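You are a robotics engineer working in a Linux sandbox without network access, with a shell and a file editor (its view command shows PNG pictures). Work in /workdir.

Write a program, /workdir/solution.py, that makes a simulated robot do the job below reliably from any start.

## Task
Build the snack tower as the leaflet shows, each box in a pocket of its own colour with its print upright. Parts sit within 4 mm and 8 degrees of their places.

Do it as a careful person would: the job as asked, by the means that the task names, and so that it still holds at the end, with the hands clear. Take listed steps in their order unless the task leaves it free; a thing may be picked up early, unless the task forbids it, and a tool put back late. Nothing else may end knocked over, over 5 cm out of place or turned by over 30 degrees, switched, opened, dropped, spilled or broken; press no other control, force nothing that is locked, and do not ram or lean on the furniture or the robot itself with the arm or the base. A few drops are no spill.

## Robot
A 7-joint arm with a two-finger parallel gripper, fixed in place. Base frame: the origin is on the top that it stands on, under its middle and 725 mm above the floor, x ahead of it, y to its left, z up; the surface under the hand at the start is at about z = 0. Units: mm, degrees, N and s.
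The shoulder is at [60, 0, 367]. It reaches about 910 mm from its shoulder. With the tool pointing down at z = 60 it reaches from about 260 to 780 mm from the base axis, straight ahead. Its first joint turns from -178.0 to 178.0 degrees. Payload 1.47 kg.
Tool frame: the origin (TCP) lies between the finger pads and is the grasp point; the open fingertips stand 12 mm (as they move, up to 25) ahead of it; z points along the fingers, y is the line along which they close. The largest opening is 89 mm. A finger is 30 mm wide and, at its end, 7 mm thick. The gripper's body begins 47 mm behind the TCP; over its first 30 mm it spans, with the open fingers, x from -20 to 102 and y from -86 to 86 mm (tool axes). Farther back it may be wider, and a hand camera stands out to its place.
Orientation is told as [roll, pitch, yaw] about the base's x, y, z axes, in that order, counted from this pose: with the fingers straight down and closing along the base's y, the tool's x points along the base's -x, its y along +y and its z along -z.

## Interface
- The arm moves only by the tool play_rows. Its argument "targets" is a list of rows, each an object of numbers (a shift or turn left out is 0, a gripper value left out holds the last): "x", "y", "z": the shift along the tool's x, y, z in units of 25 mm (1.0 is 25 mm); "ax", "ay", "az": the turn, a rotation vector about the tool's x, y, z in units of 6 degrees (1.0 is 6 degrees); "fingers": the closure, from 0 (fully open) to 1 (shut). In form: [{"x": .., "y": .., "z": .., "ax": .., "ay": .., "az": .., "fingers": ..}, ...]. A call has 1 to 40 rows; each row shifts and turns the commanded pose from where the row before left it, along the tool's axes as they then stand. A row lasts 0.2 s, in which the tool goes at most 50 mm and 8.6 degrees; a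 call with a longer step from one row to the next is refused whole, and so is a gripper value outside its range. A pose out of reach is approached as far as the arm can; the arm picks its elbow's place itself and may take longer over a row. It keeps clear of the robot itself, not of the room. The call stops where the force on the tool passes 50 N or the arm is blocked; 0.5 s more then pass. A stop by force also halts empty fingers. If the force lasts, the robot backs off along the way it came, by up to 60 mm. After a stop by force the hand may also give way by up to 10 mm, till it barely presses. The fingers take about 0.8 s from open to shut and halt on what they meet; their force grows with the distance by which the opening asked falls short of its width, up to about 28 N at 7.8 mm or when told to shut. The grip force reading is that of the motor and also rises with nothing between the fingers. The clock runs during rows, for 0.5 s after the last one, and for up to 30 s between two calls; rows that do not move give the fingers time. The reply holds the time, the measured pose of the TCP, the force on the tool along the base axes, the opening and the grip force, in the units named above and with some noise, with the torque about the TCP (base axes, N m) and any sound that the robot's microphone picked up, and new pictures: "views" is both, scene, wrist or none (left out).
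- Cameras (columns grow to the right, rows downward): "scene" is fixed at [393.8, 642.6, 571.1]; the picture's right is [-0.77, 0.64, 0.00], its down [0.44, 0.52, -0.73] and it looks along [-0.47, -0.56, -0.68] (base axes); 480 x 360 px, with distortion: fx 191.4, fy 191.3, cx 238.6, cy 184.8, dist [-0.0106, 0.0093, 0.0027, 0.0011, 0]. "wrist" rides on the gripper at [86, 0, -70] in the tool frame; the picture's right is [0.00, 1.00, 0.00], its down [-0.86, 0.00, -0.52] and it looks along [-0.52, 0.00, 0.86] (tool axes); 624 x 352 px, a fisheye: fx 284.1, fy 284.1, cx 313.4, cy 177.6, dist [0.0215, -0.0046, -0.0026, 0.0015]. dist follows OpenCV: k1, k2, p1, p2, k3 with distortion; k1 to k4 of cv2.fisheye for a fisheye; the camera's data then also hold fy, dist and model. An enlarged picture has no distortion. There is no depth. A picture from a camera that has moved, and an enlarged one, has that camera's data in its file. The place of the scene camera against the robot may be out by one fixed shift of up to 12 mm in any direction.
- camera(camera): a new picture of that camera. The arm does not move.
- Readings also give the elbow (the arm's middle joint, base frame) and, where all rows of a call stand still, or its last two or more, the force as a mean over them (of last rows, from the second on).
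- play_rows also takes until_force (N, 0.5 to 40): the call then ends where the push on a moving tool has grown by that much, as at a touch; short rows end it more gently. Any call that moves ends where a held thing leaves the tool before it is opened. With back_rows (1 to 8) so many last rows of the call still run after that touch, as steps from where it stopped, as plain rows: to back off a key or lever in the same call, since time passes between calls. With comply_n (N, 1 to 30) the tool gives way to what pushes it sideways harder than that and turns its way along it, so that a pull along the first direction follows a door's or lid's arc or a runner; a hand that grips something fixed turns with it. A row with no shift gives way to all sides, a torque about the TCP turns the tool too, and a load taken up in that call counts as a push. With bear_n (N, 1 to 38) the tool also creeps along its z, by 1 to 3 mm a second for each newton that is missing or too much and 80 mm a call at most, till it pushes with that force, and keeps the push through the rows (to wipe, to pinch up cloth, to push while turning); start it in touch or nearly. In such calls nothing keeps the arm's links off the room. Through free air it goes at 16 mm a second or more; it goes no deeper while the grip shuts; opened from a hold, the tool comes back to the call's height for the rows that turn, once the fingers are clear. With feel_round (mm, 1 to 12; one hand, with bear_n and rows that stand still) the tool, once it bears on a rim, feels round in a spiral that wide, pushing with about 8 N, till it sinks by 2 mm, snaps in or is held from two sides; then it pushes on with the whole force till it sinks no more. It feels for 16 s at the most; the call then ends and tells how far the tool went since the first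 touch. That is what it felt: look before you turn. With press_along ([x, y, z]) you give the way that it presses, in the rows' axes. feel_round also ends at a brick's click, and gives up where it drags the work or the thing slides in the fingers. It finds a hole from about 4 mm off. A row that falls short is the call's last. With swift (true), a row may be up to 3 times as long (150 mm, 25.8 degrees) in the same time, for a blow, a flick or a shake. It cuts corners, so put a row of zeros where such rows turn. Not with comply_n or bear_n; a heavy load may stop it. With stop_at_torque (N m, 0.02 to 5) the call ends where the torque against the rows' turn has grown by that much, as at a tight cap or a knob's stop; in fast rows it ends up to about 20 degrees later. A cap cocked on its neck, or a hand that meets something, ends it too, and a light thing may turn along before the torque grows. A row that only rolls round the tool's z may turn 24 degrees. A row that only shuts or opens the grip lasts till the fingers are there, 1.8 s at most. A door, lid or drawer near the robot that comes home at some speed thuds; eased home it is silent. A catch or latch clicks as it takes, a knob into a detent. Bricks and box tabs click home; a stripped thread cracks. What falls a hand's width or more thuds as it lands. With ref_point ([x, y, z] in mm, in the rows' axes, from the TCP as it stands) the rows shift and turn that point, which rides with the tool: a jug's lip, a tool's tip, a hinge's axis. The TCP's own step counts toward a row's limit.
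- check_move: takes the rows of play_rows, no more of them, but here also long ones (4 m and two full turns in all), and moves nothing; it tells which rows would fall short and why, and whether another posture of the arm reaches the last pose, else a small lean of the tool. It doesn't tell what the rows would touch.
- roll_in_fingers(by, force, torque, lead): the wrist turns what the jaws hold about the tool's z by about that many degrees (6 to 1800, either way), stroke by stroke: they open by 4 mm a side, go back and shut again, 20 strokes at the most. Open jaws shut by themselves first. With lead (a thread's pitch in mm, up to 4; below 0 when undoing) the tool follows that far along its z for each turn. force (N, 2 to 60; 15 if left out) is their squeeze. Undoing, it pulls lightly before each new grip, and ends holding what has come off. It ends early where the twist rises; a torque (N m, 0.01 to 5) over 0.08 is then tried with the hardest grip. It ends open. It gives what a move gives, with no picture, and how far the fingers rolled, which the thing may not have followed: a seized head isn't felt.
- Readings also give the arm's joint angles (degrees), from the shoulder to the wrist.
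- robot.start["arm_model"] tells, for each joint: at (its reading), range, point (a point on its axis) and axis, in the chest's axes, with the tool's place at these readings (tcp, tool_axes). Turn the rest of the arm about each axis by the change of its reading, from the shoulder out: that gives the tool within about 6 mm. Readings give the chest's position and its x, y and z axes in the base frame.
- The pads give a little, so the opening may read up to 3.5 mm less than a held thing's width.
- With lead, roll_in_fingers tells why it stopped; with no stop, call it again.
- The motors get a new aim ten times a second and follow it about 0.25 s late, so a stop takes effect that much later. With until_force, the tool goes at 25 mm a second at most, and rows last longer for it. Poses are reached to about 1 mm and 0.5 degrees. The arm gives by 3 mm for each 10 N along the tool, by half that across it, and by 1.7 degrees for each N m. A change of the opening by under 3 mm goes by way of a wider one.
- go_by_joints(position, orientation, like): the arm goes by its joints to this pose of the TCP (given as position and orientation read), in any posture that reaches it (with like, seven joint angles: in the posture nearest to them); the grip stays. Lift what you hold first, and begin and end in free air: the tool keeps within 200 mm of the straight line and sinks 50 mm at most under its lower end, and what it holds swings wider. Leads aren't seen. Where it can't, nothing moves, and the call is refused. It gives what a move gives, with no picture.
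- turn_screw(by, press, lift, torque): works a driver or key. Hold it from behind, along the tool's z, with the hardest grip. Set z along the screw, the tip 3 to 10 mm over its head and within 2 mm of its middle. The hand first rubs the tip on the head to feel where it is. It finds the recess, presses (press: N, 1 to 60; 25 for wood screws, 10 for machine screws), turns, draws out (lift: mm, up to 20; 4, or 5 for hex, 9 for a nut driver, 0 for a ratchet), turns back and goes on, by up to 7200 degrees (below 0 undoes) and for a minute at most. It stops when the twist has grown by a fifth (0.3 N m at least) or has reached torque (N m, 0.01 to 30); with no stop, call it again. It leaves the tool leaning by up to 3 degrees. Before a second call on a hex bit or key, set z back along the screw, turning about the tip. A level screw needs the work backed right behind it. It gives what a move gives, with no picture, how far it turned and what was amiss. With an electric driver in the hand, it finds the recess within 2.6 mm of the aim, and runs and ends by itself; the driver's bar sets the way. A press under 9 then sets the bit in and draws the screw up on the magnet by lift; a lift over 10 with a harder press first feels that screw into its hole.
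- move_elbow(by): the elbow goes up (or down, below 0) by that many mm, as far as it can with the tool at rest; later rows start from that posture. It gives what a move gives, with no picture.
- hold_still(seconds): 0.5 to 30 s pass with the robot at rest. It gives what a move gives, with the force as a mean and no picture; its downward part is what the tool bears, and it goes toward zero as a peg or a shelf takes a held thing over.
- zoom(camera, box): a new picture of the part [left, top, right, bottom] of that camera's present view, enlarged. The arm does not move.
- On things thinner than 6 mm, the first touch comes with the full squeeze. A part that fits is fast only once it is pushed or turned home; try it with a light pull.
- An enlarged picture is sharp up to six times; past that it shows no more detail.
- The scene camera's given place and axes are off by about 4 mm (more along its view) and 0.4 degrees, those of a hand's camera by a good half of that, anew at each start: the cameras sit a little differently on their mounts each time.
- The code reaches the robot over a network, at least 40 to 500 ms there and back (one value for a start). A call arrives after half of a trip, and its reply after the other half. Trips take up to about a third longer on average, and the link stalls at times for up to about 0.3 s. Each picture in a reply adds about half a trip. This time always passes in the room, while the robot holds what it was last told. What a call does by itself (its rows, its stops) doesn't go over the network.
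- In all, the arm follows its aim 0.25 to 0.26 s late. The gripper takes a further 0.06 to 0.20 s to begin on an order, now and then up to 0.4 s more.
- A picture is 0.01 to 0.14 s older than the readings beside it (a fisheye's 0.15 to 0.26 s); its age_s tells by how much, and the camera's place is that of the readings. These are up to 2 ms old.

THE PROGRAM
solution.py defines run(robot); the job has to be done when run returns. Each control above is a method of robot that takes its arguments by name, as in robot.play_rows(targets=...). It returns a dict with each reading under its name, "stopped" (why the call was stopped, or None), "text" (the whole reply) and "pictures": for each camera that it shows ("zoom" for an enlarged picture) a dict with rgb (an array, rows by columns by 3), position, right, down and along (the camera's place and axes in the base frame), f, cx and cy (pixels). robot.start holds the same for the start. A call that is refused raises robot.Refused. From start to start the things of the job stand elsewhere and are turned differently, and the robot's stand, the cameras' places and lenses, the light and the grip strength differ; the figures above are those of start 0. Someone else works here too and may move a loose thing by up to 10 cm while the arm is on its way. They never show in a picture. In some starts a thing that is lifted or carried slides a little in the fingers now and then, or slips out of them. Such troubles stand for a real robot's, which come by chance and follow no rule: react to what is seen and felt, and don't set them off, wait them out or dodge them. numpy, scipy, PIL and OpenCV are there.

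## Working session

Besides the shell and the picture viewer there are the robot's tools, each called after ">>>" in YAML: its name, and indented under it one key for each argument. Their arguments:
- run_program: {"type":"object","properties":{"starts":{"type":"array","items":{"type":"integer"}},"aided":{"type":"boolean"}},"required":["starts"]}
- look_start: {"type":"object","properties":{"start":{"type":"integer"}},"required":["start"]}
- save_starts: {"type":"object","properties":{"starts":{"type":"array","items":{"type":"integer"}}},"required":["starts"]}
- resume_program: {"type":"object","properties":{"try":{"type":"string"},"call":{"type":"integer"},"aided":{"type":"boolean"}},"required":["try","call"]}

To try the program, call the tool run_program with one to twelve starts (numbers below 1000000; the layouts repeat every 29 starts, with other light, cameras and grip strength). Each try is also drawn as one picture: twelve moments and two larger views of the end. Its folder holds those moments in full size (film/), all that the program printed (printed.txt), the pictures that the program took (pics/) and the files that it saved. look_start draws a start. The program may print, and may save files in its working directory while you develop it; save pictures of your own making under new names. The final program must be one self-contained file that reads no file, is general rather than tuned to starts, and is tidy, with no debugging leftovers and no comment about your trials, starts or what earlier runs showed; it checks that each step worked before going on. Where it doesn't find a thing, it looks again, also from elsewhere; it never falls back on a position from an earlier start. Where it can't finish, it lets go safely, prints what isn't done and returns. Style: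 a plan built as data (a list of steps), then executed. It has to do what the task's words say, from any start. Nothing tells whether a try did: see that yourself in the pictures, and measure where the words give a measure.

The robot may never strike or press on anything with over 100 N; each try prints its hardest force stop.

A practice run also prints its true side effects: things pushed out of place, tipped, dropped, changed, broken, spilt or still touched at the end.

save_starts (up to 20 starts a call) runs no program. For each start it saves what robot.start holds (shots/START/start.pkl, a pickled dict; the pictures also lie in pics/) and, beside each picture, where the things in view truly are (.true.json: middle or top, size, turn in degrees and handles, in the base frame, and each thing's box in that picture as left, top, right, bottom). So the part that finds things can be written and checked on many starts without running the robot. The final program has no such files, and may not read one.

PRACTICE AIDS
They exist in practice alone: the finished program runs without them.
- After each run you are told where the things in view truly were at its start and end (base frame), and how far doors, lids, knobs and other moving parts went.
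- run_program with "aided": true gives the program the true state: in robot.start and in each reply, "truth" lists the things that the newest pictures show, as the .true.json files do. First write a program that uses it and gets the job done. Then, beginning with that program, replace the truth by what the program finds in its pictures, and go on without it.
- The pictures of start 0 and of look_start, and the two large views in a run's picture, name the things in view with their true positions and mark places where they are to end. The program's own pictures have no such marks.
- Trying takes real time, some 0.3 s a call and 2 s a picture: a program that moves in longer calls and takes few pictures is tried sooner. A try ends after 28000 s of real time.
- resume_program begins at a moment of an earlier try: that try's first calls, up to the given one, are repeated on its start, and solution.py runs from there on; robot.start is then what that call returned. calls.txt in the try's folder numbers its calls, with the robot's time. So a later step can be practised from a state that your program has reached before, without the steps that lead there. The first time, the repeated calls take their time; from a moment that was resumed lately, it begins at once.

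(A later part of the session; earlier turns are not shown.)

```bash
cd /workdir && sed -n 420,900p solution.py
```

```text
    """Something did not go as planned."""


def gape(width):
    """How far the fingers open for a thing of this width."""
    return np.minimum(width + SPARE, OPEN)


def finger_tip(opening):
    """How far the fingertips stand ahead of the TCP; the fingers swing on 55 mm links."""
    return np.sqrt(55 ** 2 - (opening / 2 - 9) ** 2) - 29.9


def finger_solids(opening):
    """Each finger, and the two links that bend out from it to the knuckle and back to the palm."""
    half, tip, shut = opening / 2, finger_tip(opening), OPEN - opening
    solids = []
    for side in (-1, 1):
        solids += [block(HAND, width, outer - inner, tip - back, tip - front, shift(y=side * (half + (inner + outer) / 2)))
                   for width, inner, outer, front, back in ((30, 0, 7, 0, 40), (22, 1, 13, 10, 44), (30, 3, 24, 36, 60))]
        knuckle = np.array([0, side * (half + 36 + 0.14 * shut), tip - 80 + 0.2 * shut])
        for end in ((0, side * (half + 16), tip - 50), (0, side * 44, knuckle[2] - 16)):
            way = end - knuckle
            at = shift(*knuckle) @ turn("x", np.degrees(np.arctan2(-way[1], way[2])))
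            solids.append(block(HAND, 20, 17, -8.5, norm(way) + 8.5, at))
    return solids


PALM = [block(HAND, 44, 108, -92, -47), block(HAND, 66, 108, -160, -88), block(HAND, 28, 44, -132, -82, shift(-45)),
        block(HAND, 38, 32, -102, -63, shift(91)), block(HAND, 50, 20, -125, -92, shift(58))]     # the last two: the camera


@lru_cache(maxsize=None)
def hand_spheres(opening):
    """Spheres that cover the hand, and the fingertips as they stand once they have closed a little."""
    centres, radii = spheres_of(finger_solids(opening) + PALM)
    tips = np.vstack([(PAD_CORNERS + (0, gap / 2, finger_tip(gap))) * (1, side, 1)
                      for gap in (opening, max(opening - SPARE, 0)) for side in (-1, 1)])
    return np.vstack([centres, tips]), np.r_[radii, np.ones(len(tips))]


def hand_gaps(solids, poses, opening, load=None):
    """The least gap that the hand, and the points of what it holds, leave in each pose."""
    centres, radii = hand_spheres(opening)
    if load is not None:
        centres, radii = np.vstack([centres, load]), np.r_[radii, np.ones(len(load))]
    return clearance(solids + STAND + COLUMN, carry(poses, centres), radii)


def pieces(start, goal, pitch):
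    """The poses that cut a straight way into rows."""
    distance, angle = apart(start, goal)
    count = max(1, int(np.ceil(max(distance / pitch, angle / 7))))
    return [between(start, goal, (k + 1) / count) for k in range(count)]


class Chain:
    """The arm's kinematics. Every method takes stacks of postures or poses."""
    LONGEST = 648      # from the shoulder to the wrist
    LINK_RADII = np.array([50, 52, 58, 68, 58, 58, 60, 64, 82, 70, 70, 70])

    def __init__(self, start):
        model = start["arm_model"]
        chest = np.round(start["chest position"])
        self.at = np.radians(model["at"])
        self.low, self.high = np.radians(model["range"]).T
        self.points, self.axes = np.array(model["point"]) + chest, unit(np.array(model["axis"], float))
        self.tool = shift(*(model["tcp"] + chest))
        self.tool[:3, :3] = Rotation.from_matrix(np.array(model["tool_axes"]).T).as_matrix()
        self.cross = np.array([np.cross(np.eye(3), axis) for axis in self.axes])

    def forward(self, q):
        """The tool's poses, and a point and the direction of each joint's axis."""
        angle = (q - self.at)[..., None, None]
        turns = np.eye(3) + np.sin(angle) * self.cross + (1 - np.cos(angle)) * (self.cross @ self.cross)
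        pose = np.tile(np.eye(4), (len(q), 1, 1))
        rot, origin = pose[:, :3, :3], pose[:, :3, 3]
        points, axes = np.empty((2, len(q), 7, 3))
        for k in range(7):
            points[:, k], axes[:, k] = rot @ self.points[k] + origin, rot @ self.axes[k]
            rot = rot @ turns[:, k]
            origin = points[:, k] - rot @ self.points[k]
        pose[:, :3, :3], pose[:, :3, 3] = rot, origin
        return pose @ self.tool, points, axes

    def jacobian(self, q):
        pose, points, axes = self.forward(q)
        moves = np.cross(axes, pose[:, None, :3, 3] - points) / 300
        return pose, np.concatenate([moves, axes], 2).transpose(0, 2, 1)

    def solve(self, goals, q, rounds=30):
        """Postures that reach the goals, found from q with little swivel of the elbow."""
        q, active = np.array(q, float), np.arange(len(q))
        ease = np.array([1, 1, 0.03, 1, 1, 1, 50])
        for _ in range(rounds):
            pose, jac = self.jacobian(q[active])
            error = np.c_[(goals[active, :3, 3] - pose[:, :3, 3]) / 300, np.cross(pose[:, :3, 2], goals[active, :3, 2])]
            eased = jac * ease
            step = eased.transpose(0, 2, 1) @ np.linalg.solve(eased @ jac.transpose(0, 2, 1) + 4e-4 * np.eye(6), error[..., None])
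            step = step[..., 0] / np.maximum(1, np.abs(step[:, :6, 0]).max(1, keepdims=True) / 0.5)
            q[active, :6] = np.clip(q[active] + step, self.low + 0.04, self.high - 0.04)[:, :6]
            active = active[norm(error) > 5e-4]
            if not len(active):
                break
        pose = self.forward(q)[0]
        roll = np.arctan2((goals[:, :3, 0] * pose[:, :3, 1]).sum(1), (goals[:, :3, 0] * pose[:, :3, 0]).sum(1))
        q[:, 6] = (q[:, 6] + roll + np.pi) % (2 * np.pi) - np.pi
        reached = (norm(goals[:, :3, 3] - pose[:, :3, 3]) < 0.5) & (norm(goals[:, :3, 2] - pose[:, :3, 2]) < 0.004)
        return q, reached & (np.abs(q[:, 6]) < self.high[6] - 0.1)

    def postures(self, goals, widely=False):
        """Postures for the goals, with the index of the goal that each reaches."""
        wrist = goals[:, :3, 3] - 200 * goals[:, :3, 2] - self.points[0]
        bearing = np.arctan2(wrist[:, 1], wrist[:, 0])
        seeds = [(0, 0, 0, 2.0, bend, 0.8, 0) for bend in (0, 1.5, -1.5)]
        if widely:
            seeds += [(-swivel, lean, swivel, 2.2, bend, 0.8, 0) for swivel in (-1.2, -0.6, 0.6, 1.2)
                      for lean in (-0.5, 0.6) for bend in (1.2, -1.2)]
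            seeds += [(np.pi, -0.6, swivel, 2.0, bend, 0.8, 0) for swivel in (-2.6, 2.6) for bend in (1.2, -1.2)]
        which = np.repeat(np.arange(len(goals)), len(seeds))
        q = np.tile(np.array(seeds, float), (len(goals), 1))
        q[:, 0] = (q[:, 0] + bearing[which] + np.pi) % (2 * np.pi) - np.pi
        q, reached = self.solve(goals[which], q)
        keep = np.flatnonzero(reached)
        keep = keep[np.unique(np.c_[which[keep], np.round(q[keep, :6] / 0.4)], axis=0, return_index=True)[1]]
        return q[keep], which[keep]

    def stretch(self, poses):
        """How far from the shoulder the wrist has to be at least for each pose; it circles the tool's axis."""
        wrist, shoulder = carry(inverse(self.tool), self.points[5:6])[0], carry(inverse(poses), self.points[1:2])[:, 0]
        return np.hypot(shoulder[:, 2] - wrist[2], norm(shoulder[:, :2]) - norm(wrist[:2]))

    def strain(self, q):
        """A cost for postures that are twisted, close to a limit, close to singular or have the elbow at or behind the pole."""
        room = np.minimum(q - self.low, self.high - q)
        weakest = np.linalg.svd(self.jacobian(q)[1], compute_uv=False)[:, -1]
        elbow, axis = (part[:, 3] for part in self.forward(q)[1:])
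        by_pole = np.maximum(115 - norm((elbow - 70 * axis)[:, :2] - POLE[:2, 3]), -60 - elbow[:, 0])
        return (0.5 * np.abs(q[:, 2]) + 0.3 * np.abs(q[:, 4]) + 6 * np.maximum(0.25 - room, 0).sum(1)
                + 8 * np.maximum(0.25 - weakest, 0) + np.clip(by_pole / 12, 0, 4))

    def links(self, q):
        """The middles of spheres that cover the arm, from the flange back."""
        pose, points, axes = self.forward(q)
        tcp, way, wrist = pose[:, :3, 3], pose[:, :3, 2], points[:, 5]
        centres = ([tcp - back * way for back in (180, 215, 255)]
                   + [wrist - back * axes[:, 4] for back in (0, 70, 140, 210, 280)] + [points[:, 3]]
                   + [points[:, 1] + share * (points[:, 3] - points[:, 1]) for share in (0.75, 0.5, 0.25)])
        return np.stack(centres, 1)


class Arm:
    """Moves the robot and keeps track of the pose that it was last told."""

    def __init__(self, robot):
        self.robot, self.chain = robot, Chain(robot.start)
        self.read(robot.start)
        self.opening, self.random = OPEN, np.random.default_rng(0)

    def read(self, reply, aim=None):
        self.reply = reply
        self.pose = shift(*reply["position"])
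        self.pose[:3, :3] = Rotation.from_euler("xyz", reply["orientation"], degrees=True).as_matrix() @ DOWN[:3, :3]
        self.q, self.width = np.radians(reply["joint angles"]), reply["width"]
        on_aim = aim is not None and not reply["stopped"] and within(aim, self.pose, 5, 2.5)
        self.aim = aim if on_aim else self.pose
        return on_aim

    def follow(self, poses, **options):
        """Goes through poses that lie a row apart; tells whether it got to the last."""
        for first in range(0, len(poses), 40):
            part = [self.aim, *poses[first:first + 40]]
            moves = [inverse(a) @ b for a, b in zip(part, part[1:])]
            rows = [dict(zip(("x", "y", "z", "ax", "ay", "az"),
                             np.r_[move[:3, 3] / 25, np.degrees(rotvec_of(move)) / 6].tolist())) for move in moves]
            if not self.read(self.robot.play_rows(targets=rows, **options), part[-1]):
                return False
        return True

    def line(self, goal, pitch=40.0, **options):
        """Goes straight to the goal; tells whether it got there."""
        return self.follow(pieces(self.aim, goal, pitch), **options)

    def settle(self, goal):
        """Takes out what is left between the measured pose and the goal."""
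        for _ in range(3):
            if within(self.pose, goal, 0.5, 0.35):
                break
            self.line(self.aim @ inverse(self.pose) @ goal)

    def fingers(self, opening):
        closure = float(np.clip(1 - opening / OPEN, 0, 1))
        self.read(self.robot.play_rows(targets=[{"fingers": closure}]), self.aim)
        self.opening = opening

    def swing(self, q):
        """Goes to a posture by the joints, in hops that keep close to straight lines."""
        start = self.q
        path = start + np.linspace(0, 1, 25)[:, None] * (q - start)
        poses = self.chain.forward(path)[0]
        tcp, first = poses[:, :3, 3], 0
        while first < len(path) - 1:
            last = len(path) - 1
            while last > first + 1:
                part = tcp[first:last + 1]
                if (norm(part - np.linspace(part[0], part[-1], len(part))).max() < 130
                        and part[:, 2].min() > min(part[0, 2], part[-1, 2]) - 30):
                    break
                last -= 1
            first = self.hop(path, poses, first, last)

    def hop(self, path, poses, first, last):
        """Goes along the path to the last place or, if the robot refuses that, to a nearer one; returns the place."""
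        try:
            arrived = self.read(self.robot.go_by_joints(
                position=poses[last, :3, 3].tolist(), orientation=roll_pitch_yaw(poses[last] @ DOWN),
                like=np.degrees(path[last]).tolist()), poses[last])
        except self.robot.Refused:
            if last > first + 2:
                return self.hop(path, poses, first, (first + last) // 2)
            arrived = self.line(poses[last], 30)
        if not arrived:
            raise Trouble(self.reply["stopped"] or "the arm fell short")
        return last

    def gaps(self, solids, q, opening, load=None):
        """The least gap that the arm, the hand and what it holds leave in each posture."""
        return np.minimum(hand_gaps(solids, self.chain.forward(q)[0], opening, load), self.link_gaps(solids, q))

    def link_gaps(self, solids, q):
        links, radii = self.chain.links(q), self.chain.LINK_RADII
        return np.minimum(clearance(solids + STAND, links, radii) + 5, clearance(COLUMN, links[:, :5], radii[:5]) + 15)

    def travel(self, zones, goal, load=None, risk=None):
        way = Router(self, zones, goal, load, risk).find()
        if way is None:
            raise Trouble("no clear way")
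        for q in way[1:]:
            self.swing(q)


class Router:
    """Finds postures that lead the arm, with the points of its load, clear of everything to a goal.

    zones: lists of solids; close to its ends, the way may be as near to a zone as that end is.
    risk: gives a price for each of the places that the load passes.
    """
    MARGIN = 18

    def __init__(self, arm, zones, goal, load, risk):
        self.arm, self.chain, self.zones, self.load, self.risk = arm, arm.chain, zones, load, risk
        self.ends, self.random = np.array([arm.q, goal]), arm.random
        self.tight = [arm.gaps(zone, self.ends, arm.opening, load) - 2 for zone in zones]

    @staticmethod
    def samples(starts, stops):
        shares = np.linspace(0, 1, 4 + int(np.abs(stops - starts).max() / 0.05))
        return shares, (starts[:, None] + shares[:, None] * (stops - starts)[:, None]).reshape(-1, 7)

    def clear_share(self, starts, stops):
        """How much of each straight way is clear."""
        shares, q = self.samples(starts, stops)
        clear = ((q > self.chain.low) & (q < self.chain.high)).all(1)
        for zone, tight in zip(self.zones, self.tight):
            needed = np.minimum(self.MARGIN, (tight + 40 * np.abs(q[:, None] - self.ends).max(2)).min(1))
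            clear &= self.arm.gaps(zone, q, self.arm.opening, self.load) >= needed
        return shares[np.maximum(clear.reshape(len(starts), -1).cumprod(1).sum(1) - 1, 0)]

    def prices(self, starts, stops):
        starts, stops = np.broadcast_arrays(np.atleast_2d(starts), stops)
        lengths = norm(stops - starts)
        if not self.risk:
            return lengths
        places = carry(self.chain.forward(self.samples(starts, stops)[1])[0], self.load.mean(0)[None])[:, 0]
        return lengths * (1 + self.risk(places).reshape(len(starts), -1).mean(1))

    def is_clear(self, *way):
        return (self.clear_share(np.array(way[:-1]), np.array(way[1:])) == 1).all()

    def improved(self, way):
        """The way with its bends moved or left out, where that is cheaper and stays clear."""
        if self.risk and len(way) < 5:
            way = [q for a, b in zip(way, way[1:]) for q in np.linspace(a, b, 4 // (len(way) - 1) + 1)[:-1]] + way[-1:]
        for age in range(8):
            for k in range(len(way) - 2, 0, -1):
                before, bend, after = way[k - 1:k + 2]
                flatter = bend + self.random.uniform(0, 1, (12, 7)) ** 2 * (np.clip(bend, *np.sort([before, after], 0)) - bend)
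                aside = self.random.normal(0, 0.2, (24, 3)) @ np.linalg.pinv(self.chain.jacobian(bend[None])[1][0], 0.05)[:, :3].T
                bends = np.vstack([bend, flatter, bend + aside])
                prices = self.prices(before, bends) + self.prices(bends, after)
                if (age > 3 or not self.risk) and self.prices(before, after)[0] < prices.min() + 0.5 and self.is_clear(before, after):
                    del way[k]
                    continue
                cheaper = [j for j in np.argsort(prices)[:12] if prices[j] < prices[0]]
                way[k] = next((bends[j] for j in cheaper if self.is_clear(before, bends[j], after)), bend)
        return way

    def find(self, rounds=60):
        """The way, or None. Clear ways grow from both ends till two meet."""
        ends, random = self.ends, self.random
        lifts = np.array([shift(x, y, z) for z in (60, 130, 220) for x, y in ((0, 0), (-60, 0), (0, 60), (0, -60))])
        trees, tried = [[[q]] for q in ends], set()
        for age in range(rounds):
            tips = [np.array([way[-1] for way in tree]) for tree in trees]
            lengths = [np.array([norm(np.diff(way, axis=0)).sum() for way in tree]) for tree in trees]
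            costs = norm(tips[0][:, None] - tips[1]) + (lengths[0][:, None] + lengths[1]) / max(age, 1)
            pairs = [pair for pair in zip(*np.unravel_index(np.argsort(costs, None)[:1000], costs.shape)) if pair not in tried][:16]
            tried.update(pairs)
            for i, j in pairs:
                if self.is_clear(tips[0][i], tips[1][j]):
                    return self.improved(trees[0][i] + trees[1][j][::-1])
            for tree, own in zip(trees, tips):
                aims = ends[0] + random.uniform(0, 1, (24, 1)) * (ends[1] - ends[0]) + random.normal(0, min(0.3 + 0.04 * age, 1.5), (24, 7))
                if age == 0:
                    aims[:len(lifts)] = self.chain.solve(lifts @ self.chain.forward(own)[0], np.tile(own, (len(lifts), 1)))[0]
                nearest = norm(aims[:, None] - own).argmin(1)
                moves = np.clip(aims, self.chain.low + 0.1, self.chain.high - 0.1) - own[nearest]
                moves /= np.maximum(1, np.abs(moves).max(1, keepdims=True))
                shares = self.clear_share(own[nearest], own[nearest] + moves)
                tree += [tree[k] + [own[k] + share * move] for k, move, share in zip(nearest, moves, shares) if share > 0.15]
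        return None


# ---------------------------------------------------------------- pictures

MOUNT = shift(86, 0, -70) @ turn("z", 90) @ turn("x", -31.15)     # the hand's camera in the tool's frame

# colour: its hue, how far a hue may differ, and its least saturation
HUES = {TAN: (38, 22, 0.25), RED: (1, 14, 0.38), BLUE: (221, 19, 0.33), GREEN: (150, 34, 0.28),
        PINK: (333, 21, 0.22), PURPLE: (266, 22, 0.25)}
PALE = (WHITE, PAPER)
GRAZING = 0.33      # a box's face that is seen more slantwise than this cosine may be lost in glare
GLARE = 215        # where no colour is darker than this on either side of an edge, the edge may not show
TABLE_TINT = np.array([0.95, 1.0, 1.03])


def likeness(rgb, colour):
    """How much each pixel looks like the colour, from 0 to 1; for white, its pale brightness on a log scale."""
    if colour in PALE:
        return 1.2 * np.log(rgb.min(-1) + 6)
    if colour not in HUES:
        return np.zeros(rgb.shape[:-1], np.float32)
    hsv = cv2.cvtColor(rgb, cv2.COLOR_RGB2HSV)
    hue, spread, least = HUES[colour]
    off = np.abs((hsv[..., 0] - hue + 180) % 360 - 180)
    saturation = hsv[..., 1] * hsv[..., 2] / (hsv[..., 2] + 6)
    return np.clip((spread - off) / 10 + 0.5, 0, 1) * np.clip((saturation - least) / 0.2 + 0.5, 0, 1)


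class Lens:
    """What is learnt about a camera: its white balance, and how it sits differently from what it reports."""

    def __init__(self):
        self.gains, self.error = np.ones(3, np.float32), np.eye(4)


class View:
    """One undistorted picture, with the hand as it stood."""

    def __init__(self, picture, lens, hand=()):
        self.raw, self.lens, self.hand = np.ascontiguousarray(picture["rgb"]), lens, list(hand)
        self.f, self.centre = picture["f"], np.array([picture["cx"], picture["cy"]])
        self.size = np.array(self.raw.shape[1::-1])
        self.reported = shift(*picture["position"])
        self.reported[:3, :3] = Rotation.from_matrix(np.c_[picture["right"], picture["down"], picture["along"]]).as_matrix()

    @property
    def pose(self):
        return self.reported @ self.lens.error

    @property
    def eye(self):
        return self.pose[:3, 3]

    @property
    def rgb(self):
        return self.raw * self.lens.gains

    def project(self, points):
        """Pixels and depths of points."""
        local = (points - self.eye) @ self.pose[:3, :3]
        depth = local[..., 2]
        return self.centre + self.f * local[..., :2] / np.maximum(depth, 1e-3)[..., None], depth

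    def rays(self, pixels):
        return unit(np.c_[(pixels - self.centre) / self.f, np.ones(len(pixels))] @ self.pose[:3, :3].T)

    def shows(self, pixels, border=2):
        return ((pixels >= border) & (pixels <= self.size - 1 - border)).all(-1)

    def colours(self, pixels):
        """Colours at a two-dimensional array of pixels."""
        where = pixels.astype(np.float32)
        return cv2.remap(self.raw, where[..., 0], where[..., 1], cv2.INTER_LINEAR,
                         borderMode=cv2.BORDER_REPLICATE) * self.lens.gains


# ---------------------------------------------------------------- fitting a thing's edges to pictures

# Points on a thing (in its frame) where a picture should show an edge, with the edge's normal in
# the picture and the colours before and behind it.
Contour = namedtuple("Contour", "points normals before behind")


def contour_of(thing, view, others, pitch):
    own = thing.solids
    points, tangents = (np.vstack(part) for part in zip(*(edges_of(solid, view.eye, pitch) for solid in own)))
    pixels, depth = view.project(points)
    along = view.project(points + 0.1 * tangents)[0] - pixels
    keep = view.shows(pixels, 4) & (depth > 20) & (norm(along) * depth > 0.025 * view.f)
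    points, tangents, pixels, depth = points[keep], tangents[keep], pixels[keep], depth[keep]
    normals = unit(along[keep][:, ::-1] * (1, -1))
    aside = normals * np.maximum(1.5, 0.7 * view.f / depth)[:, None]
    solids = own + others + view.hand
    reach, index = cast(solids, view.eye, view.rays(np.vstack([pixels, pixels - aside, pixels + aside])))
    reach, index = reach.reshape(3, -1), index.reshape(3, -1)[1:]
    before, behind = np.array([solid.colour for solid in solids] + [DARK])[index]
    mine = (index >= 0) & (index < len(own))
    covered = ((reach[1:] < norm(points - view.eye) + np.where(np.array([before, behind]) == HAND, 3, -4)) & ~mine).any(0)
    keep = (reach[0] > norm(points - view.eye) - 0.7) & mine.any(0) & ~covered
    shows = (before != behind) | (np.isin(before, PALE) & mine.all(0))
    before, behind = np.where(mine[0], before, DARK), np.where(mine[1], behind, DARK)
    local = carry(inverse(thing.pose), points)
    if thing.kind in BOXES:
        outward, toward = local - (0, 0, thing.kind.half[2]), unit(view.eye - points) @ thing.pose[:3, :3]
        facing_eye = np.sign(outward) * toward * (np.abs(outward) > thing.kind.half - 0.01)
        shows &= ~((facing_eye > 0) & (facing_eye < GRAZING)).any(1)
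        across = unit(np.cross(tangents @ thing.pose[:3, :3], toward))
        across *= np.sign((across * outward).sum(1, keepdims=True))
        on_rim = (np.abs(outward) > thing.kind.half - 0.01).sum(1, keepdims=True) > 1
        local -= on_rim * ROUNDING * (np.abs(across).sum(1, keepdims=True) - 1) * across
    washed_out = view.colours(pixels[:, None] + np.outer((-2, 2), (1, 1)) * aside[:, None]).min((1, 2)) > GLARE if len(pixels) else keep
    keep &= shows & ~washed_out
    return Contour(local[keep], normals[keep], before[keep], behind[keep])


def edge_offsets(view, contour, pixels, scale, reach):
    """How far along each normal the picture shows its edge (in pixels), and how plainly."""
    stride = max(1.0, scale / 4, reach / 24)
    count = int(reach / stride) + 6
    offsets = np.arange(-count, count + 1) * stride
    sideways = contour.normals[:, None, ::-1] * (1, -1) * stride
    strips = pixels[:, None] + offsets[:, None] * contour.normals[:, None]
    rgb = sum(view.colours(strips + k * sideways) for k in (-1, 0, 1)) / 3
    contrast = np.zeros(rgb.shape[:2])
    plain = contour.before == contour.behind
    for colour in set(contour.before) | set(contour.behind):
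        sign = np.where(contour.behind == colour, 1, -1) * ((contour.before == colour) | (contour.behind == colour))
        if colour != DARK:
            contrast[sign != 0] += sign[sign != 0, None] * likeness(rgb[sign != 0], colour)
    response = 3.3 * ndimage.gaussian_filter1d(contrast, 1.3, axis=1, order=1)
    response[plain] = 2 * np.abs(response[plain])
    any_edge = norm(ndimage.gaussian_filter1d(np.log(rgb + 6), 1.3, axis=1, order=1))
    response = np.maximum(response, 0.28 * np.tanh(6 * any_edge))
    nearness = np.exp(-0.5 * (offsets / (reach + stride)) ** 2) * (np.abs(offsets) <= reach + stride)
    rows, best = np.arange(len(pixels)), (np.minimum(response, 0.8 + 0.1 * response) * nearness).argmax(1)
    best = np.clip(best, 3, 2 * count - 3)
    slope = norm(ndimage.gaussian_filter1d(rgb, 0.9, axis=1, order=1))
    around = best[:, None] + np.arange(-2, 3)
    weights = slope[rows[:, None], around] ** 4 + 1e-9
    return (offsets[around] * weights).sum(1) / weights.sum(1), response[rows, best]


def edge_terms(thing, view, contour, reach):
    """Misses in mm, their weights, and their derivatives by the thing's motion, its outline's swelling and the camera's motion."""
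    points = carry(thing.pose, contour.points)
    pixels, depth = view.project(points)
    scale = view.f / depth
    offsets, response = edge_offsets(view, contour, pixels, scale.mean(), max(reach * scale.mean(), 2.0))
    slant = (contour.normals * (pixels - view.centre)).sum(1) / view.f
    pull = np.c_[contour.normals, -slant] @ view.pose[:3, :3].T
    by_thing = np.c_[pull, np.cross(points - thing.middle, pull)]
    by_camera = -np.c_[pull @ view.pose[:3, :3], np.cross(points - view.eye, pull) @ view.pose[:3, :3]]
    outward = (contour.before != DARK).astype(float) - (contour.behind != DARK)
    return offsets / scale, np.clip(response / 0.2 - 0.5, 0, 1), np.hypot(0.25, 0.5 / scale), np.c_[by_thing, outward, by_camera]


def trust(mm, degrees, frame=np.eye(4), lever=np.zeros(3)):
    """How firmly a pose is known, from its spreads along and about the frame's axes; lever: from the pivot to its middle."""
    axes = np.kron(np.eye(2), frame[:3, :3])
    axes[3:, :3] = np.cross(lever, np.eye(3)) @ frame[:3, :3]
```

```bash
cd /workdir && sed -n 900,1330p solution.py
```

```text
    axes[3:, :3] = np.cross(lever, np.eye(3)) @ frame[:3, :3]
    return axes @ np.diag(np.r_[np.broadcast_to(mm, 3), np.radians(np.broadcast_to(degrees, 3))] ** -2.0) @ axes.T


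RESTING = trust((20, 20, 0.05), (0.05, 0.05, 30))
FREE = trust(8, 10)
SWELLING = 0.3      # an outline may look about this much too wide or too narrow all round


def fit(thing, views, others, prior=RESTING, reach=6.0, lens=None, pitch=None):
    """Moves the thing till its edges match the views; returns the share of them that do, and how many were tried.

    With a lens, that camera's mounting error is estimated as well.
    """
    pitch = pitch or float(np.clip(thing.kind.half.max() / 14, 2, 8))
    first_pose, first_middle = thing.pose, thing.middle
    others = [solid for solid in others if solid.colour != DARK or solid.half[2] < 100]
    firm = block_diag(prior, SWELLING ** -2, *[trust((2.2, 2.2, 5), 0.3)] * bool(lens))
    contours, share, count = [], 0.0, 0
    for stage, span in enumerate([reach, reach, reach / 2, reach / 3, min(reach / 3, 1.2), min(reach / 3, 1.0)]):
        if stage in (0, 2, 4):
            contours = [(view, contour_of(thing, view, others, pitch)) for view in views]
        terms = [edge_terms(thing, view, contour, span) for view, contour in contours if len(contour.points) > 3]
        if not terms:
            return 0.0, 0
        miss, plain, spread, jac = (np.concatenate(part) for part in zip(*terms))
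        drift = np.r_[thing.middle - first_middle, rotvec_of(thing.pose @ inverse(first_pose)), 0]
        if lens:
            drift = np.r_[drift, lens.error[:3, 3], rotvec_of(lens.error)]
        jac, step, sunk = jac[:, :len(firm)], np.zeros(len(firm)), -lowest(thing.solids)
        for width in (0.7, 0.45, 0.3, 0.3):
            left = miss - jac @ step
            weights = plain * 0.3 / spread ** 2 / (1 + (left / (width * span + spread)) ** 2) ** 2
            stiffness, pull = jac.T @ (jac * weights[:, None]) + firm, jac.T @ (weights * miss) - firm @ drift
            step = np.linalg.solve(stiffness, pull)
            if step[2] < sunk:     # the table holds it up
                stiffness[2, 2] += 100
                pull[2] += 100 * sunk
                step = np.linalg.solve(stiffness, pull)
        thing.pose = twist(step[3:6], thing.middle + step[:3]) @ shift(*-thing.middle) @ thing.pose
        if lens:
            lens.error = lens.error @ twist(step[10:], step[7:10])
        share, count = float((plain * (np.abs(miss - jac @ step) < 0.4 + 1.5 * spread)).mean()), len(miss)
    return share, count


# ---------------------------------------------------------------- finding things in pictures


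class Grid:
    """Square cells over a level rectangle; arrays over it are indexed by x, then y."""

    def __init__(self, frame, half, cell):
        self.cell = cell
        self.shape = tuple(2 * int(h / cell) + 1 for h in half)
        self.frame = frame @ shift(*(-cell * (n // 2) for n in self.shape))

    def points(self, indices, z=0.0):
        indices = np.atleast_2d(indices)
        return carry(self.frame, np.c_[indices * self.cell, np.full(len(indices), z)])

    def warp(self, view, image, z=0.0):
        """The image laid on the level at height z; zero where the view doesn't reach."""
        local = inverse(view.pose) @ self.frame @ shift(z=z)
        plane = np.c_[local[:3, 1] * self.cell, local[:3, 0] * self.cell, local[:3, 3]]
        lens = np.array([[view.f, 0, view.centre[0]], [0, view.f, view.centre[1]], [0, 0, 1]])
        laid = cv2.warpPerspective(image, lens @ plane, self.shape[::-1], flags=cv2.INTER_LINEAR | cv2.WARP_INVERSE_MAP)
        rows, columns = np.ogrid[:self.shape[0], :self.shape[1]]
        laid[plane[2, 0] * columns + plane[2, 1] * rows + plane[2, 2] < 20] = 0
        return laid


def backdrop(view, solids, coarse=4):
    """Per pixel, how far the view's rays go before they meet the hand, the robot or a solid, and its colour."""
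    solids = solids + view.hand + [solid._replace(colour=HAND) for solid in STAND + COLUMN]
    columns, rows = (np.arange(n // coarse) * coarse + (coarse - 1) / 2 for n in view.size)
    reach, index = cast(solids, view.eye, view.rays(lattice(rows, columns)[:, ::-1]))
    colours = np.array([solid.colour for solid in solids] + [HAND], np.uint8)[index]
    return (cv2.resize(image.reshape(len(rows), -1), tuple(view.size), interpolation=cv2.INTER_NEAREST)
            for image in (np.minimum(reach, 1e5).astype(np.float32), colours))


def grown(mask, pixels):
    return cv2.dilate(mask.astype(np.uint8), np.ones((2 * pixels + 1,) * 2)) > 0


def table_signs(grid, views):
    """For each cell, which way the views grow lighter (x and y) and whether they are as bluish as the table is."""
    total, count = np.zeros(grid.shape + (3,), np.float32), np.zeros(grid.shape + (1,), np.float32)
    for view in views:
        free = grid.warp(view, (~grown(next(backdrop(view, [])) < 1e4, 5)).astype(np.float32)) > 0.99
        free = ndimage.binary_erosion(free, iterations=3)[..., None]
        shade = grid.warp(view, np.log(cv2.blur(view.rgb, (3, 3)) + 5))
        slope = np.stack(np.gradient(cv2.blur(shade[..., 0], (3, 3))), -1)
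        total += free * np.dstack([slope / (norm(slope)[..., None] + 0.08), shade[..., 2] - shade[..., 0]])
        count += free
    signs, seen = total / np.maximum(count, 1), count[..., 0] > 0
    blue = 400 * np.clip(signs[..., 2] + 0.15, 0, 0.45)
    limit = cv2.threshold(blue[seen].astype(np.uint8), 0, 1, cv2.THRESH_OTSU)[0]
    signs[..., 2] = np.clip((blue - limit) / 20, -1, 1) * seen
    return signs


def find_table(views):
    """The table's frame, and its lead over the next best: a bluish rectangle, darker than what is round it, with the arm on its front."""
    grid = Grid(shift(), (1300, 1300), 8)
    signs, middle, half = table_signs(grid, views), np.array(grid.shape) // 2, np.round(TABLE_HALF / grid.cell).astype(int)
    cells = (lattice(*map(np.arange, grid.shape)) - middle).reshape(grid.shape + (2,))
    possible = (cells[..., 0] > half[0] / 4) & (np.abs(cells) < half).all(-1)
    scores, frames = [], []
    for yaw in range(360):
        turned = cv2.warpAffine(signs, cv2.getRotationMatrix2D(middle.tolist(), -yaw, 1), grid.shape) @ np.float32(turn("z", yaw)[:3, :3])
        score = 0.5 * ndimage.uniform_filter(turned[..., 2], 2 * half)
        for axis, length in enumerate(2 * half[::-1]):
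            edge = ndimage.uniform_filter1d(turned[..., axis], length, 1 - axis) * length / (4 * half.sum())
            score += np.roll(edge, -half[axis], axis) - np.roll(edge, half[axis], axis)
        peaks = possible & (score == cv2.dilate(score, np.ones((21, 21))))
        for k in np.argsort(-score[peaks])[:2]:
            scores.append(score[peaks][k])
            frames.append(turn("z", yaw) @ shift(*cells[peaks][k] * grid.cell))
    scores, best = np.array(scores), frames[np.argmax(scores)]
    return best, scores.max() - scores[~within(np.array(frames), best, 70, 8)].max()


def paleness(view, plain, size):
    """How much each pixel looks like white card, for a thing of this size in pixels.

    Card is a little warmer in tint than the table, and mostly brighter than the plain ground round it.
    A sheen, being broader than the thing, counts as ground.
    """
    rgb = cv2.blur(view.rgb, (3, 3)) + 6
    shade, warmth = 40 * np.log(rgb.min(-1)), np.log(rgb[..., 0] / rgb[..., 2] * TABLE_TINT[2] / TABLE_TINT[0])
    coarse, plain = shade[::8, ::8].astype(np.uint8), plain[::8, ::8]
    disc = cv2.getStructuringElement(cv2.MORPH_ELLIPSE, (int(size / 8) | 1,) * 2)
    broad = cv2.dilate(cv2.erode(np.where(plain, coarse, 255), disc) * plain, disc)
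    usual = np.where(plain, coarse, int(np.median(coarse[plain])) if plain.any() else 255)
    ground = cv2.resize(np.maximum(broad, cv2.medianBlur(usual, int(np.clip(size / 3, 5, 151)) | 1)), tuple(view.size))
    return (np.clip((warmth - 0.09) / 0.06 + (shade - ground - 8) / 25 + 0.5, 0, 1)
            * np.clip((rgb.min(-1) / rgb.max(-1) - 0.76) / 0.08 + 0.5, 0, 1))


def white_balance(views, table):
    """The gains that give the table its true tint."""
    top = [block(DARK, *1.8 * TABLE_HALF, -30, 0, table)]
    pixels = np.vstack([view.raw[list(backdrop(view, top))[1] == DARK][::20] for view in views]) + 1.0
    return (TABLE_TINT / np.median(pixels / pixels[:, 1:2], 0)).astype(np.float32)


def votes_for(view, kind, colour, behind):
    """Per pixel, above zero where this colour shows and the known things don't account for it, below where it doesn't show."""
    plain = ~grown((behind != DARK) & (behind != TAN), 3)
    size = 2 * kind.half.max() * view.f / max(view.eye[2], 150)
    votes = 1.6 * (paleness(view, plain, size) if colour in PALE else likeness(view.rgb, colour)) - 0.6
    if kind in BOXES and colour != WHITE:      # print or glare
        votes = np.maximum(votes, 0.6 * np.maximum(paleness(view, plain, size), np.clip((view.rgb.min(-1) - 130) / 40, 0, 1)) - 0.6)
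    return np.minimum(votes, ~grown(np.isin(behind, (colour, HAND, PAPER)), 3)).astype(np.float32)


class Search:
    """Looks for one kind of thing by the colours in some views, among solids that are known."""

    def __init__(self, kind, views, known):
        self.kind, self.views, self.known = kind, views, known
        telling = [solid for solid in kind.solids if solid.colour == kind.colour or solid.colour not in (TAN, WHITE, HAND) or kind in BOXES]
        self.palette = sorted({solid.colour for solid in telling})
        self.size = kind.half.max()
        skins = []
        for solid in telling:
            points, faces = skin_of(solid, max(7, self.size / 6))
            outside = clearance([other for other in telling if other is not solid], points[:, None], np.zeros(1)) > -0.01
            skins.append((points[outside], faces[outside]))
        self.points, self.faces = (np.vstack(part).astype(np.float32) for part in zip(*skins))
        self.colours = np.concatenate([np.full(len(points), self.palette.index(solid.colour))
                                       for solid, (points, _) in zip(telling, skins)])
        self.least_area = 0.1 * norm(self.faces).sum()
        self.depths, self.votes = [], []
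        for view in views:
            depth, behind = backdrop(view, known)
            self.depths.append(cv2.erode(depth, np.ones((5, 5))))
            self.votes.append(np.array([votes_for(view, kind, colour, behind) for colour in self.palette]))

    def score(self, poses):
        """For each pose, the area (mm2) that the views agree with less what they don't, and the two added up."""
        agreed, seen = np.zeros((2, len(poses)))
        for view, depth, votes in zip(self.views, self.depths, self.votes):
            pixel, ahead = view.project(poses[0, :3, 3])
            if ahead < 0 or not view.shows(pixel, -3 * self.size * view.f / ahead):
                continue
            local = (inverse(view.pose) @ poses).astype(np.float32)
            points = carry(local, self.points)
            far = norm(points)
            area = np.maximum(-(points * (self.faces @ local[:, :3, :3].transpose(0, 2, 1))).sum(-1), 0) / far
            pixels = view.centre + 0.5 + view.f * points[..., :2] / np.maximum(points[..., 2:], 1)
            columns, rows = np.moveaxis(np.clip(pixels, 0, view.size - 1).astype(int), -1, 0)
            area *= view.shows(pixels, 0) & (far < depth[rows, columns] + 10)
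            area *= votes[self.colours, rows, columns]
            agreed += area.sum(1)
            seen += np.abs(area).sum(1)
        return agreed, seen

    def volume(self, grid, heights):
        """The views' mean vote for each colour, height and cell; votes against count for little."""
        total, count = np.zeros((len(self.palette), len(heights)) + grid.shape, np.float32), np.zeros((len(heights),) + grid.shape)
        flat = grid.points(lattice(*map(np.arange, grid.shape)))[:, :2].reshape(grid.shape + (2,))
        for view, depth, votes in zip(self.views, self.depths, self.votes):
            aside = norm(flat - view.eye[:2])
            for level, z in enumerate(heights):
                open_to_view = grid.warp(view, depth, z) > np.hypot(aside, view.eye[2] - z) - 14
                count[level] += open_to_view
                for colour, image in enumerate(votes):
                    laid = grid.warp(view, image, z) * open_to_view
                    total[colour, level] += np.maximum(laid, 0.25 * laid)
        return (total / (count + 0.7)).astype(np.float32)

    def guesses(self, frame, half, heights, count):
        """For each of the most likely places within the rectangle, the best pose there for each way of resting."""
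        grid = Grid(frame, half, max(4, self.size / 16))
        pitch = 2 * grid.cell
        levels = np.arange(0, min(2 * self.kind.half[2], 110) + max(heights) + pitch, pitch) + pitch / 2
        volume, span = self.volume(grid, levels), int(1.5 * self.size / grid.cell) + 2
        maps, poses = [], []
        for height, rest in product(heights, self.kind.rests):
            period = 360 / self.kind.fold if rest is self.kind.rests[0] else 360
            yaws = np.arange(-30, 31, 10) if self.kind is LEAFLET else np.arange(0, period, 10)
            turned = [shift(z=height) @ turn("z", yaw) @ resting(self.kind, rest) for yaw in yaws]
            scores = np.zeros((len(turned),) + grid.shape, np.float32)
            for pose, score in zip(turned, scores):
                points = carry(pose, self.points)
                cells = np.round(points[:, :2] / grid.cell).astype(int) + span
                kernel = np.zeros((len(self.palette), len(levels) + 1, 2 * span + 1, 2 * span + 1), np.float32)
                np.add.at(kernel, (self.colours, np.minimum(points[:, 2] // pitch, len(levels)).astype(int), *cells.T), norm(self.faces))
                for index in np.argwhere(kernel[:, :-1].any((2, 3))):
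                    score += cv2.filter2D(volume[tuple(index)], -1, kernel[tuple(index)], borderType=cv2.BORDER_CONSTANT)
            maps.append(scores.max(0))
            poses.append((np.array(turned), scores.argmax(0)))
        maps, cells = np.array(maps), lattice(*map(np.arange, grid.shape)).reshape(grid.shape + (2,))
        for _ in range(count):
            peak = np.unravel_index(maps.max(0).argmax(), grid.shape)
            near = norm(cells - peak) * grid.cell < 0.7 * self.size
            found = []
            for score, (turned, best) in zip(maps, poses):
                cell = np.unravel_index(np.where(near, score, -np.inf).argmax(), grid.shape)
                found.append(grid.frame @ shift(*np.array(cell) * grid.cell) @ turned[best[cell]])
            yield found
            maps[:, near] = -np.inf

    def climb(self, pose, spreads):
        """A pose near this one that scores best; spreads are along (mm) and about (degrees) the room's axes."""
        random, centre = np.random.default_rng(0), shift(z=self.kind.half[2])
        middle = pose @ centre
        spreads = np.r_[spreads[:3], np.radians(spreads[3:])]
        for shrink in 0.75 ** np.arange(7):
            moves = random.normal(0, shrink, (80, 6)) * spreads
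            poses = np.tile(middle, (len(moves), 1, 1))
            poses[:, :3, :3] = Rotation.from_rotvec(moves[:, 3:]).as_matrix() @ middle[:3, :3]
            poses[:, :3, 3] += moves[:, :3]
            move = moves[np.argsort(-self.score(poses @ inverse(centre))[0])[:8]].mean(0)
            middle = twist(move[3:], middle[:3, 3] + move[:3]) @ shift(*-middle[:3, 3]) @ middle
        return middle @ inverse(centre)

    def tumbled(self, middle, count=4):
        """The best few of all the poses, however tilted, that have their middle near this one."""
        random = np.random.default_rng(0)
        poses = np.tile(np.eye(4), (4000, 1, 1))
        poses[:, :3, :3] = Rotation.from_quat(random.normal(0, 1, (len(poses), 4))).as_matrix()
        poses[:, :3, 3] = middle + random.normal(0, self.size / 4, (len(poses), 3))
        poses = poses @ shift(z=-self.kind.half[2])
        scores = np.concatenate([self.score(part)[0] for part in np.array_split(poses, 8)])
        poses = np.array([self.climb(pose, np.array([7, 7, 7, 12, 12, 12])) for pose in poses[np.argsort(-scores)[:3 * count]]])
        return [self.climb(pose, np.array([3, 3, 3, 6, 6, 6])) for pose in poses[np.argsort(-self.score(poses)[0])[:count]]]

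    def judge(self, pose, prior):
        """Fits the edges from this pose on, a box's also end for end, and tells how well the result suits the views."""
        things = [Thing(self.kind, start) for start in [pose] + [end_for_end(self.kind, pose)] * (self.kind in BOXES)]
        fits = [fit(thing, self.views, self.known, prior, reach=max(5, self.size / 14)) for thing in things]
        best = int(fits[-1][0] > fits[0][0] + 0.03)
        (share, count), (agreed, seen) = fits[best], self.score(things[best].pose[None])
        return Sighting(things[best], share * count / (count + 8), agreed[0], agreed[0] / (seen[0] + 1))

    def convinces(self, sighting):
        """Well matching edges make up for impure colours, and with large things pure colours for few edges."""
        if self.kind in (BASE, TIER) and sighting.share > 0.35:     # their many thin walls blur into their floors
            return sighting.purity > -0.3 and sighting.area != 0
        least_share = 0.2 if self.size > 80 and sighting.purity > 0.3 else 0.35
        least_purity = 0.05 if sighting.share > 0.6 else 0.2
        least_area = self.least_area * (0.3 if sighting.share > 0.8 else 1)
        return sighting.share > least_share and sighting.purity > least_purity and sighting.area > least_area


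# share: of the edges that match; area and purity: what the colours say, in all and per area seen.
Sighting = namedtuple("Sighting", "thing share area purity")


def resting(kind, rest):
    """The thing's pose when it lies in this way on z = 0, with its middle over the origin."""
    pose = rest @ shift(z=-kind.half[2])
    return shift(z=-lowest(placed(kind.solids, pose))) @ pose


# ---------------------------------------------------------------- what is where

FIXTURES = (LEAFLET, WAFER_BOARD, MINT_BOARD)
STOCK = {LEAFLET: 1, BASE: 1, TIER: 1, WAFER_BOARD: 1, MINT_BOARD: 1,
         RED_BOX: 4, BLUE_BOX: 4, GREEN_BOX: 4, FLOWER: 1, POST: 1}


def busyness(thing, views):
    """How much more the views vary at a board's fittings than they do all over it."""
    fittings = [carry(thing.pose, skin_of(solid, 8)[0]) for solid in thing.kind.solids[1:]]
    groups = [carry(thing.pose, skin_of(thing.kind.solids[0], 12)[0])] + fittings
    samples = [[] for _ in groups]
    for view in views:
        shade = ndimage.gaussian_gradient_magnitude(np.log(view.rgb[..., 0] + 6), 1)
        plain = ~grown(likeness(view.rgb, TAN) < 0.3, 2)
        for points, found in zip(groups, samples):
            pixels, depth = view.project(points)
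            columns, rows = pixels[view.shows(pixels) & (depth > 0)].astype(int).T
            found += list(shade[rows, columns][plain[rows, columns]])
    usual = np.percentile(samples[0] or [1], 30)
    return sum(min(np.median(found) / usual, 8) - 4 for found in samples[1:] if len(found) > 20)


class World:
    """The table and the things that are known to be on it."""

    def __init__(self, table):
        self.table, self.things = table, []

    def all_of(self, kind):
        return [thing for thing in self.things if thing.kind is kind]

    def missing(self):
        return [kind for kind, count in STOCK.items() if len(self.all_of(kind)) < count]

    def lacks_parts(self):
        return any(kind in GRIPS for kind in self.missing())

    def solids(self, *without):
        return [solid for thing in self.things if thing not in without for solid in thing.solids]

    def scenery(self, *without):
        """What a picture shows besides these things."""
        return self.solids(*without) + [block(DARK, *2 * TABLE_HALF - 16, -30, 0, self.table)]

    def obstacles(self, *without):
        return self.solids(*without) + placed(ROOM, self.table)

    def ground(self, thing):
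        """The height of what is under the thing: the table, a board or a floor of the tower."""
        floors = [other.solids[0] for other in self.things
                  if other.kind in (WAFER_BOARD, MINT_BOARD, BASE, TIER) and other.kind is not thing.kind]
        above = thing.middle + 5 * UP
        return 0 if thing.kind in FIXTURES + (BASE,) else max(0, above[2] - cast(floors, above, -UP[None])[0][0])

    def laid_down(self, thing):
        """The nearest pose in which the thing would lie still on the ground."""
        ups = [turn("z", yaw)[:3, :3] @ rest[2, :3] for rest in thing.kind.rests for yaw in np.arange(0, 360, 360 / thing.kind.fold)]
        up = thing.pose[2, :3]
        if thing.kind in BOXES:
            ups.append(-UP)
        if thing.kind is POST:
            ups.append(unit(up * (1, 1, 0)))
        axis = thing.pose[:3, :3] @ max(ups, key=lambda candidate: candidate @ up)
        level = twist(unit(np.cross(axis, UP)) * np.arccos(min(axis[2], 1)))
        pose = shift(*thing.middle) @ level @ shift(*-thing.middle) @ thing.pose
        return shift(z=self.ground(thing) - lowest(placed(thing.kind.solids, pose))) @ pose

    def best_sighting(self, search, lying, leaning):
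        """Of the poses that these lead to, lying still or leaning, the one that suits the views best."""
        sightings = [search.judge(self.laid_down(Thing(search.kind, pose)), RESTING) for pose in lying]
        if search.kind not in FIXTURES + (BASE,):
            starts = leaning + [max(sightings, key=lambda sighting: sighting.share).thing.pose]
            for sighting in (search.judge(pose, FREE) for pose in starts):
                sighting.thing.leans = True
                sightings.append(sighting)
        most = max(1, *(sighting.area for sighting in sightings))
        return max(sightings, key=lambda s: 2 * s.share + s.area / most - s.thing.leans * self.unsupported(s.thing, search.known))

    @staticmethod
    def unsupported(thing, solids):
        """A price for a leaning pose, which is higher if nothing is there to lean on."""
        points = carry(thing.pose, hull_of(thing.kind))
        raised = points[points[:, 2] > points[:, 2].min() + 2]
        return 0.25 + 0.5 * (clearance([solid for solid in solids if solid.colour != DARK], raised[None], np.zeros(1))[0] > 10)

    def refined(self, search, thing):
        """The best sighting of the thing, which may lie further along, rolled or end for end, where that is hard to tell."""
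        kind, poses = thing.kind, [thing.pose]
        if kind is LEAFLET:
            poses = [thing.pose @ shift(y=aside) for aside in steps(-100, 100, 20)]
        if kind in (POST, FLOWER):
            poses = [thing.pose @ turn("z", 360 / kind.fold * share) for share in (0, 0.25, 0.5, 0.75)]
        if kind is POST and tilt_of(thing.pose) > 20:
            poses += [end_for_end(kind, pose) for pose in poses]
        leaning = [thing.pose] + [search.climb(pose, np.array([4, 4, 4, 5, 5, 5])) for pose in poses] if thing.leans else []
        return self.best_sighting(search, poses, leaning)

    def discover(self, kind, views, frame=None, half=TABLE_HALF, heights=(4,)):
        """Looks for one more thing of this kind within a rectangle, and notes it if it is there."""
        search = Search(kind, views, self.scenery())
        step = max(5, search.size / 12)
        flat, free = np.array([step, step, 0, 0, 0, 10]), np.array([step, step, step, 10, 10, 10])
        for guesses in search.guesses(self.table if frame is None else frame, half, heights, 3):
            lying = np.array([search.climb(self.laid_down(Thing(kind, pose)), flat) for pose in guesses[:len(kind.rests)]])
            leaning = np.array([search.climb(pose, free) for pose in guesses])
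            leaning = search.climb(leaning[search.score(leaning)[0].argmax()], free / 2)
            sighting = self.best_sighting(search, lying[np.argsort(-search.score(lying)[0])[:3]], [leaning])
            if sighting.share < 0.7 and sighting.area > 0.2 * search.least_area and kind in GRIPS:
                sighting = self.best_sighting(search, [sighting.thing.pose], [sighting.thing.pose] + search.tumbled(sighting.thing.middle))
            if sighting.share < 0.6 and sighting.purity > 0.2:
                sighting = self.refined(search, sighting.thing)
            if search.convinces(sighting):
                thing = sighting.thing
                if kind in (WAFER_BOARD, MINT_BOARD):
                    ways = [Thing(board, thing.pose @ turn("z", yaw)) for board in (WAFER_BOARD, MINT_BOARD)
                            if not self.all_of(board) for yaw in (0, 90, 180, 270)]
                    thing = max(ways, key=lambda way: busyness(way, views))
                    fit(thing, views, self.scenery(), reach=8)
                thing.views = list(views)
                self.things.append(thing)
                return thing
        return None

    def discover_all(self, views, **where):
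        for kind in STOCK:
            while kind in self.missing() and self.discover(kind, views, **where):
                pass

    def riders(self, thing):
        """The thing and all that sits in it."""
        return [thing] + [rider for other in self.things if other.carrier is thing for rider in self.riders(other)]
```

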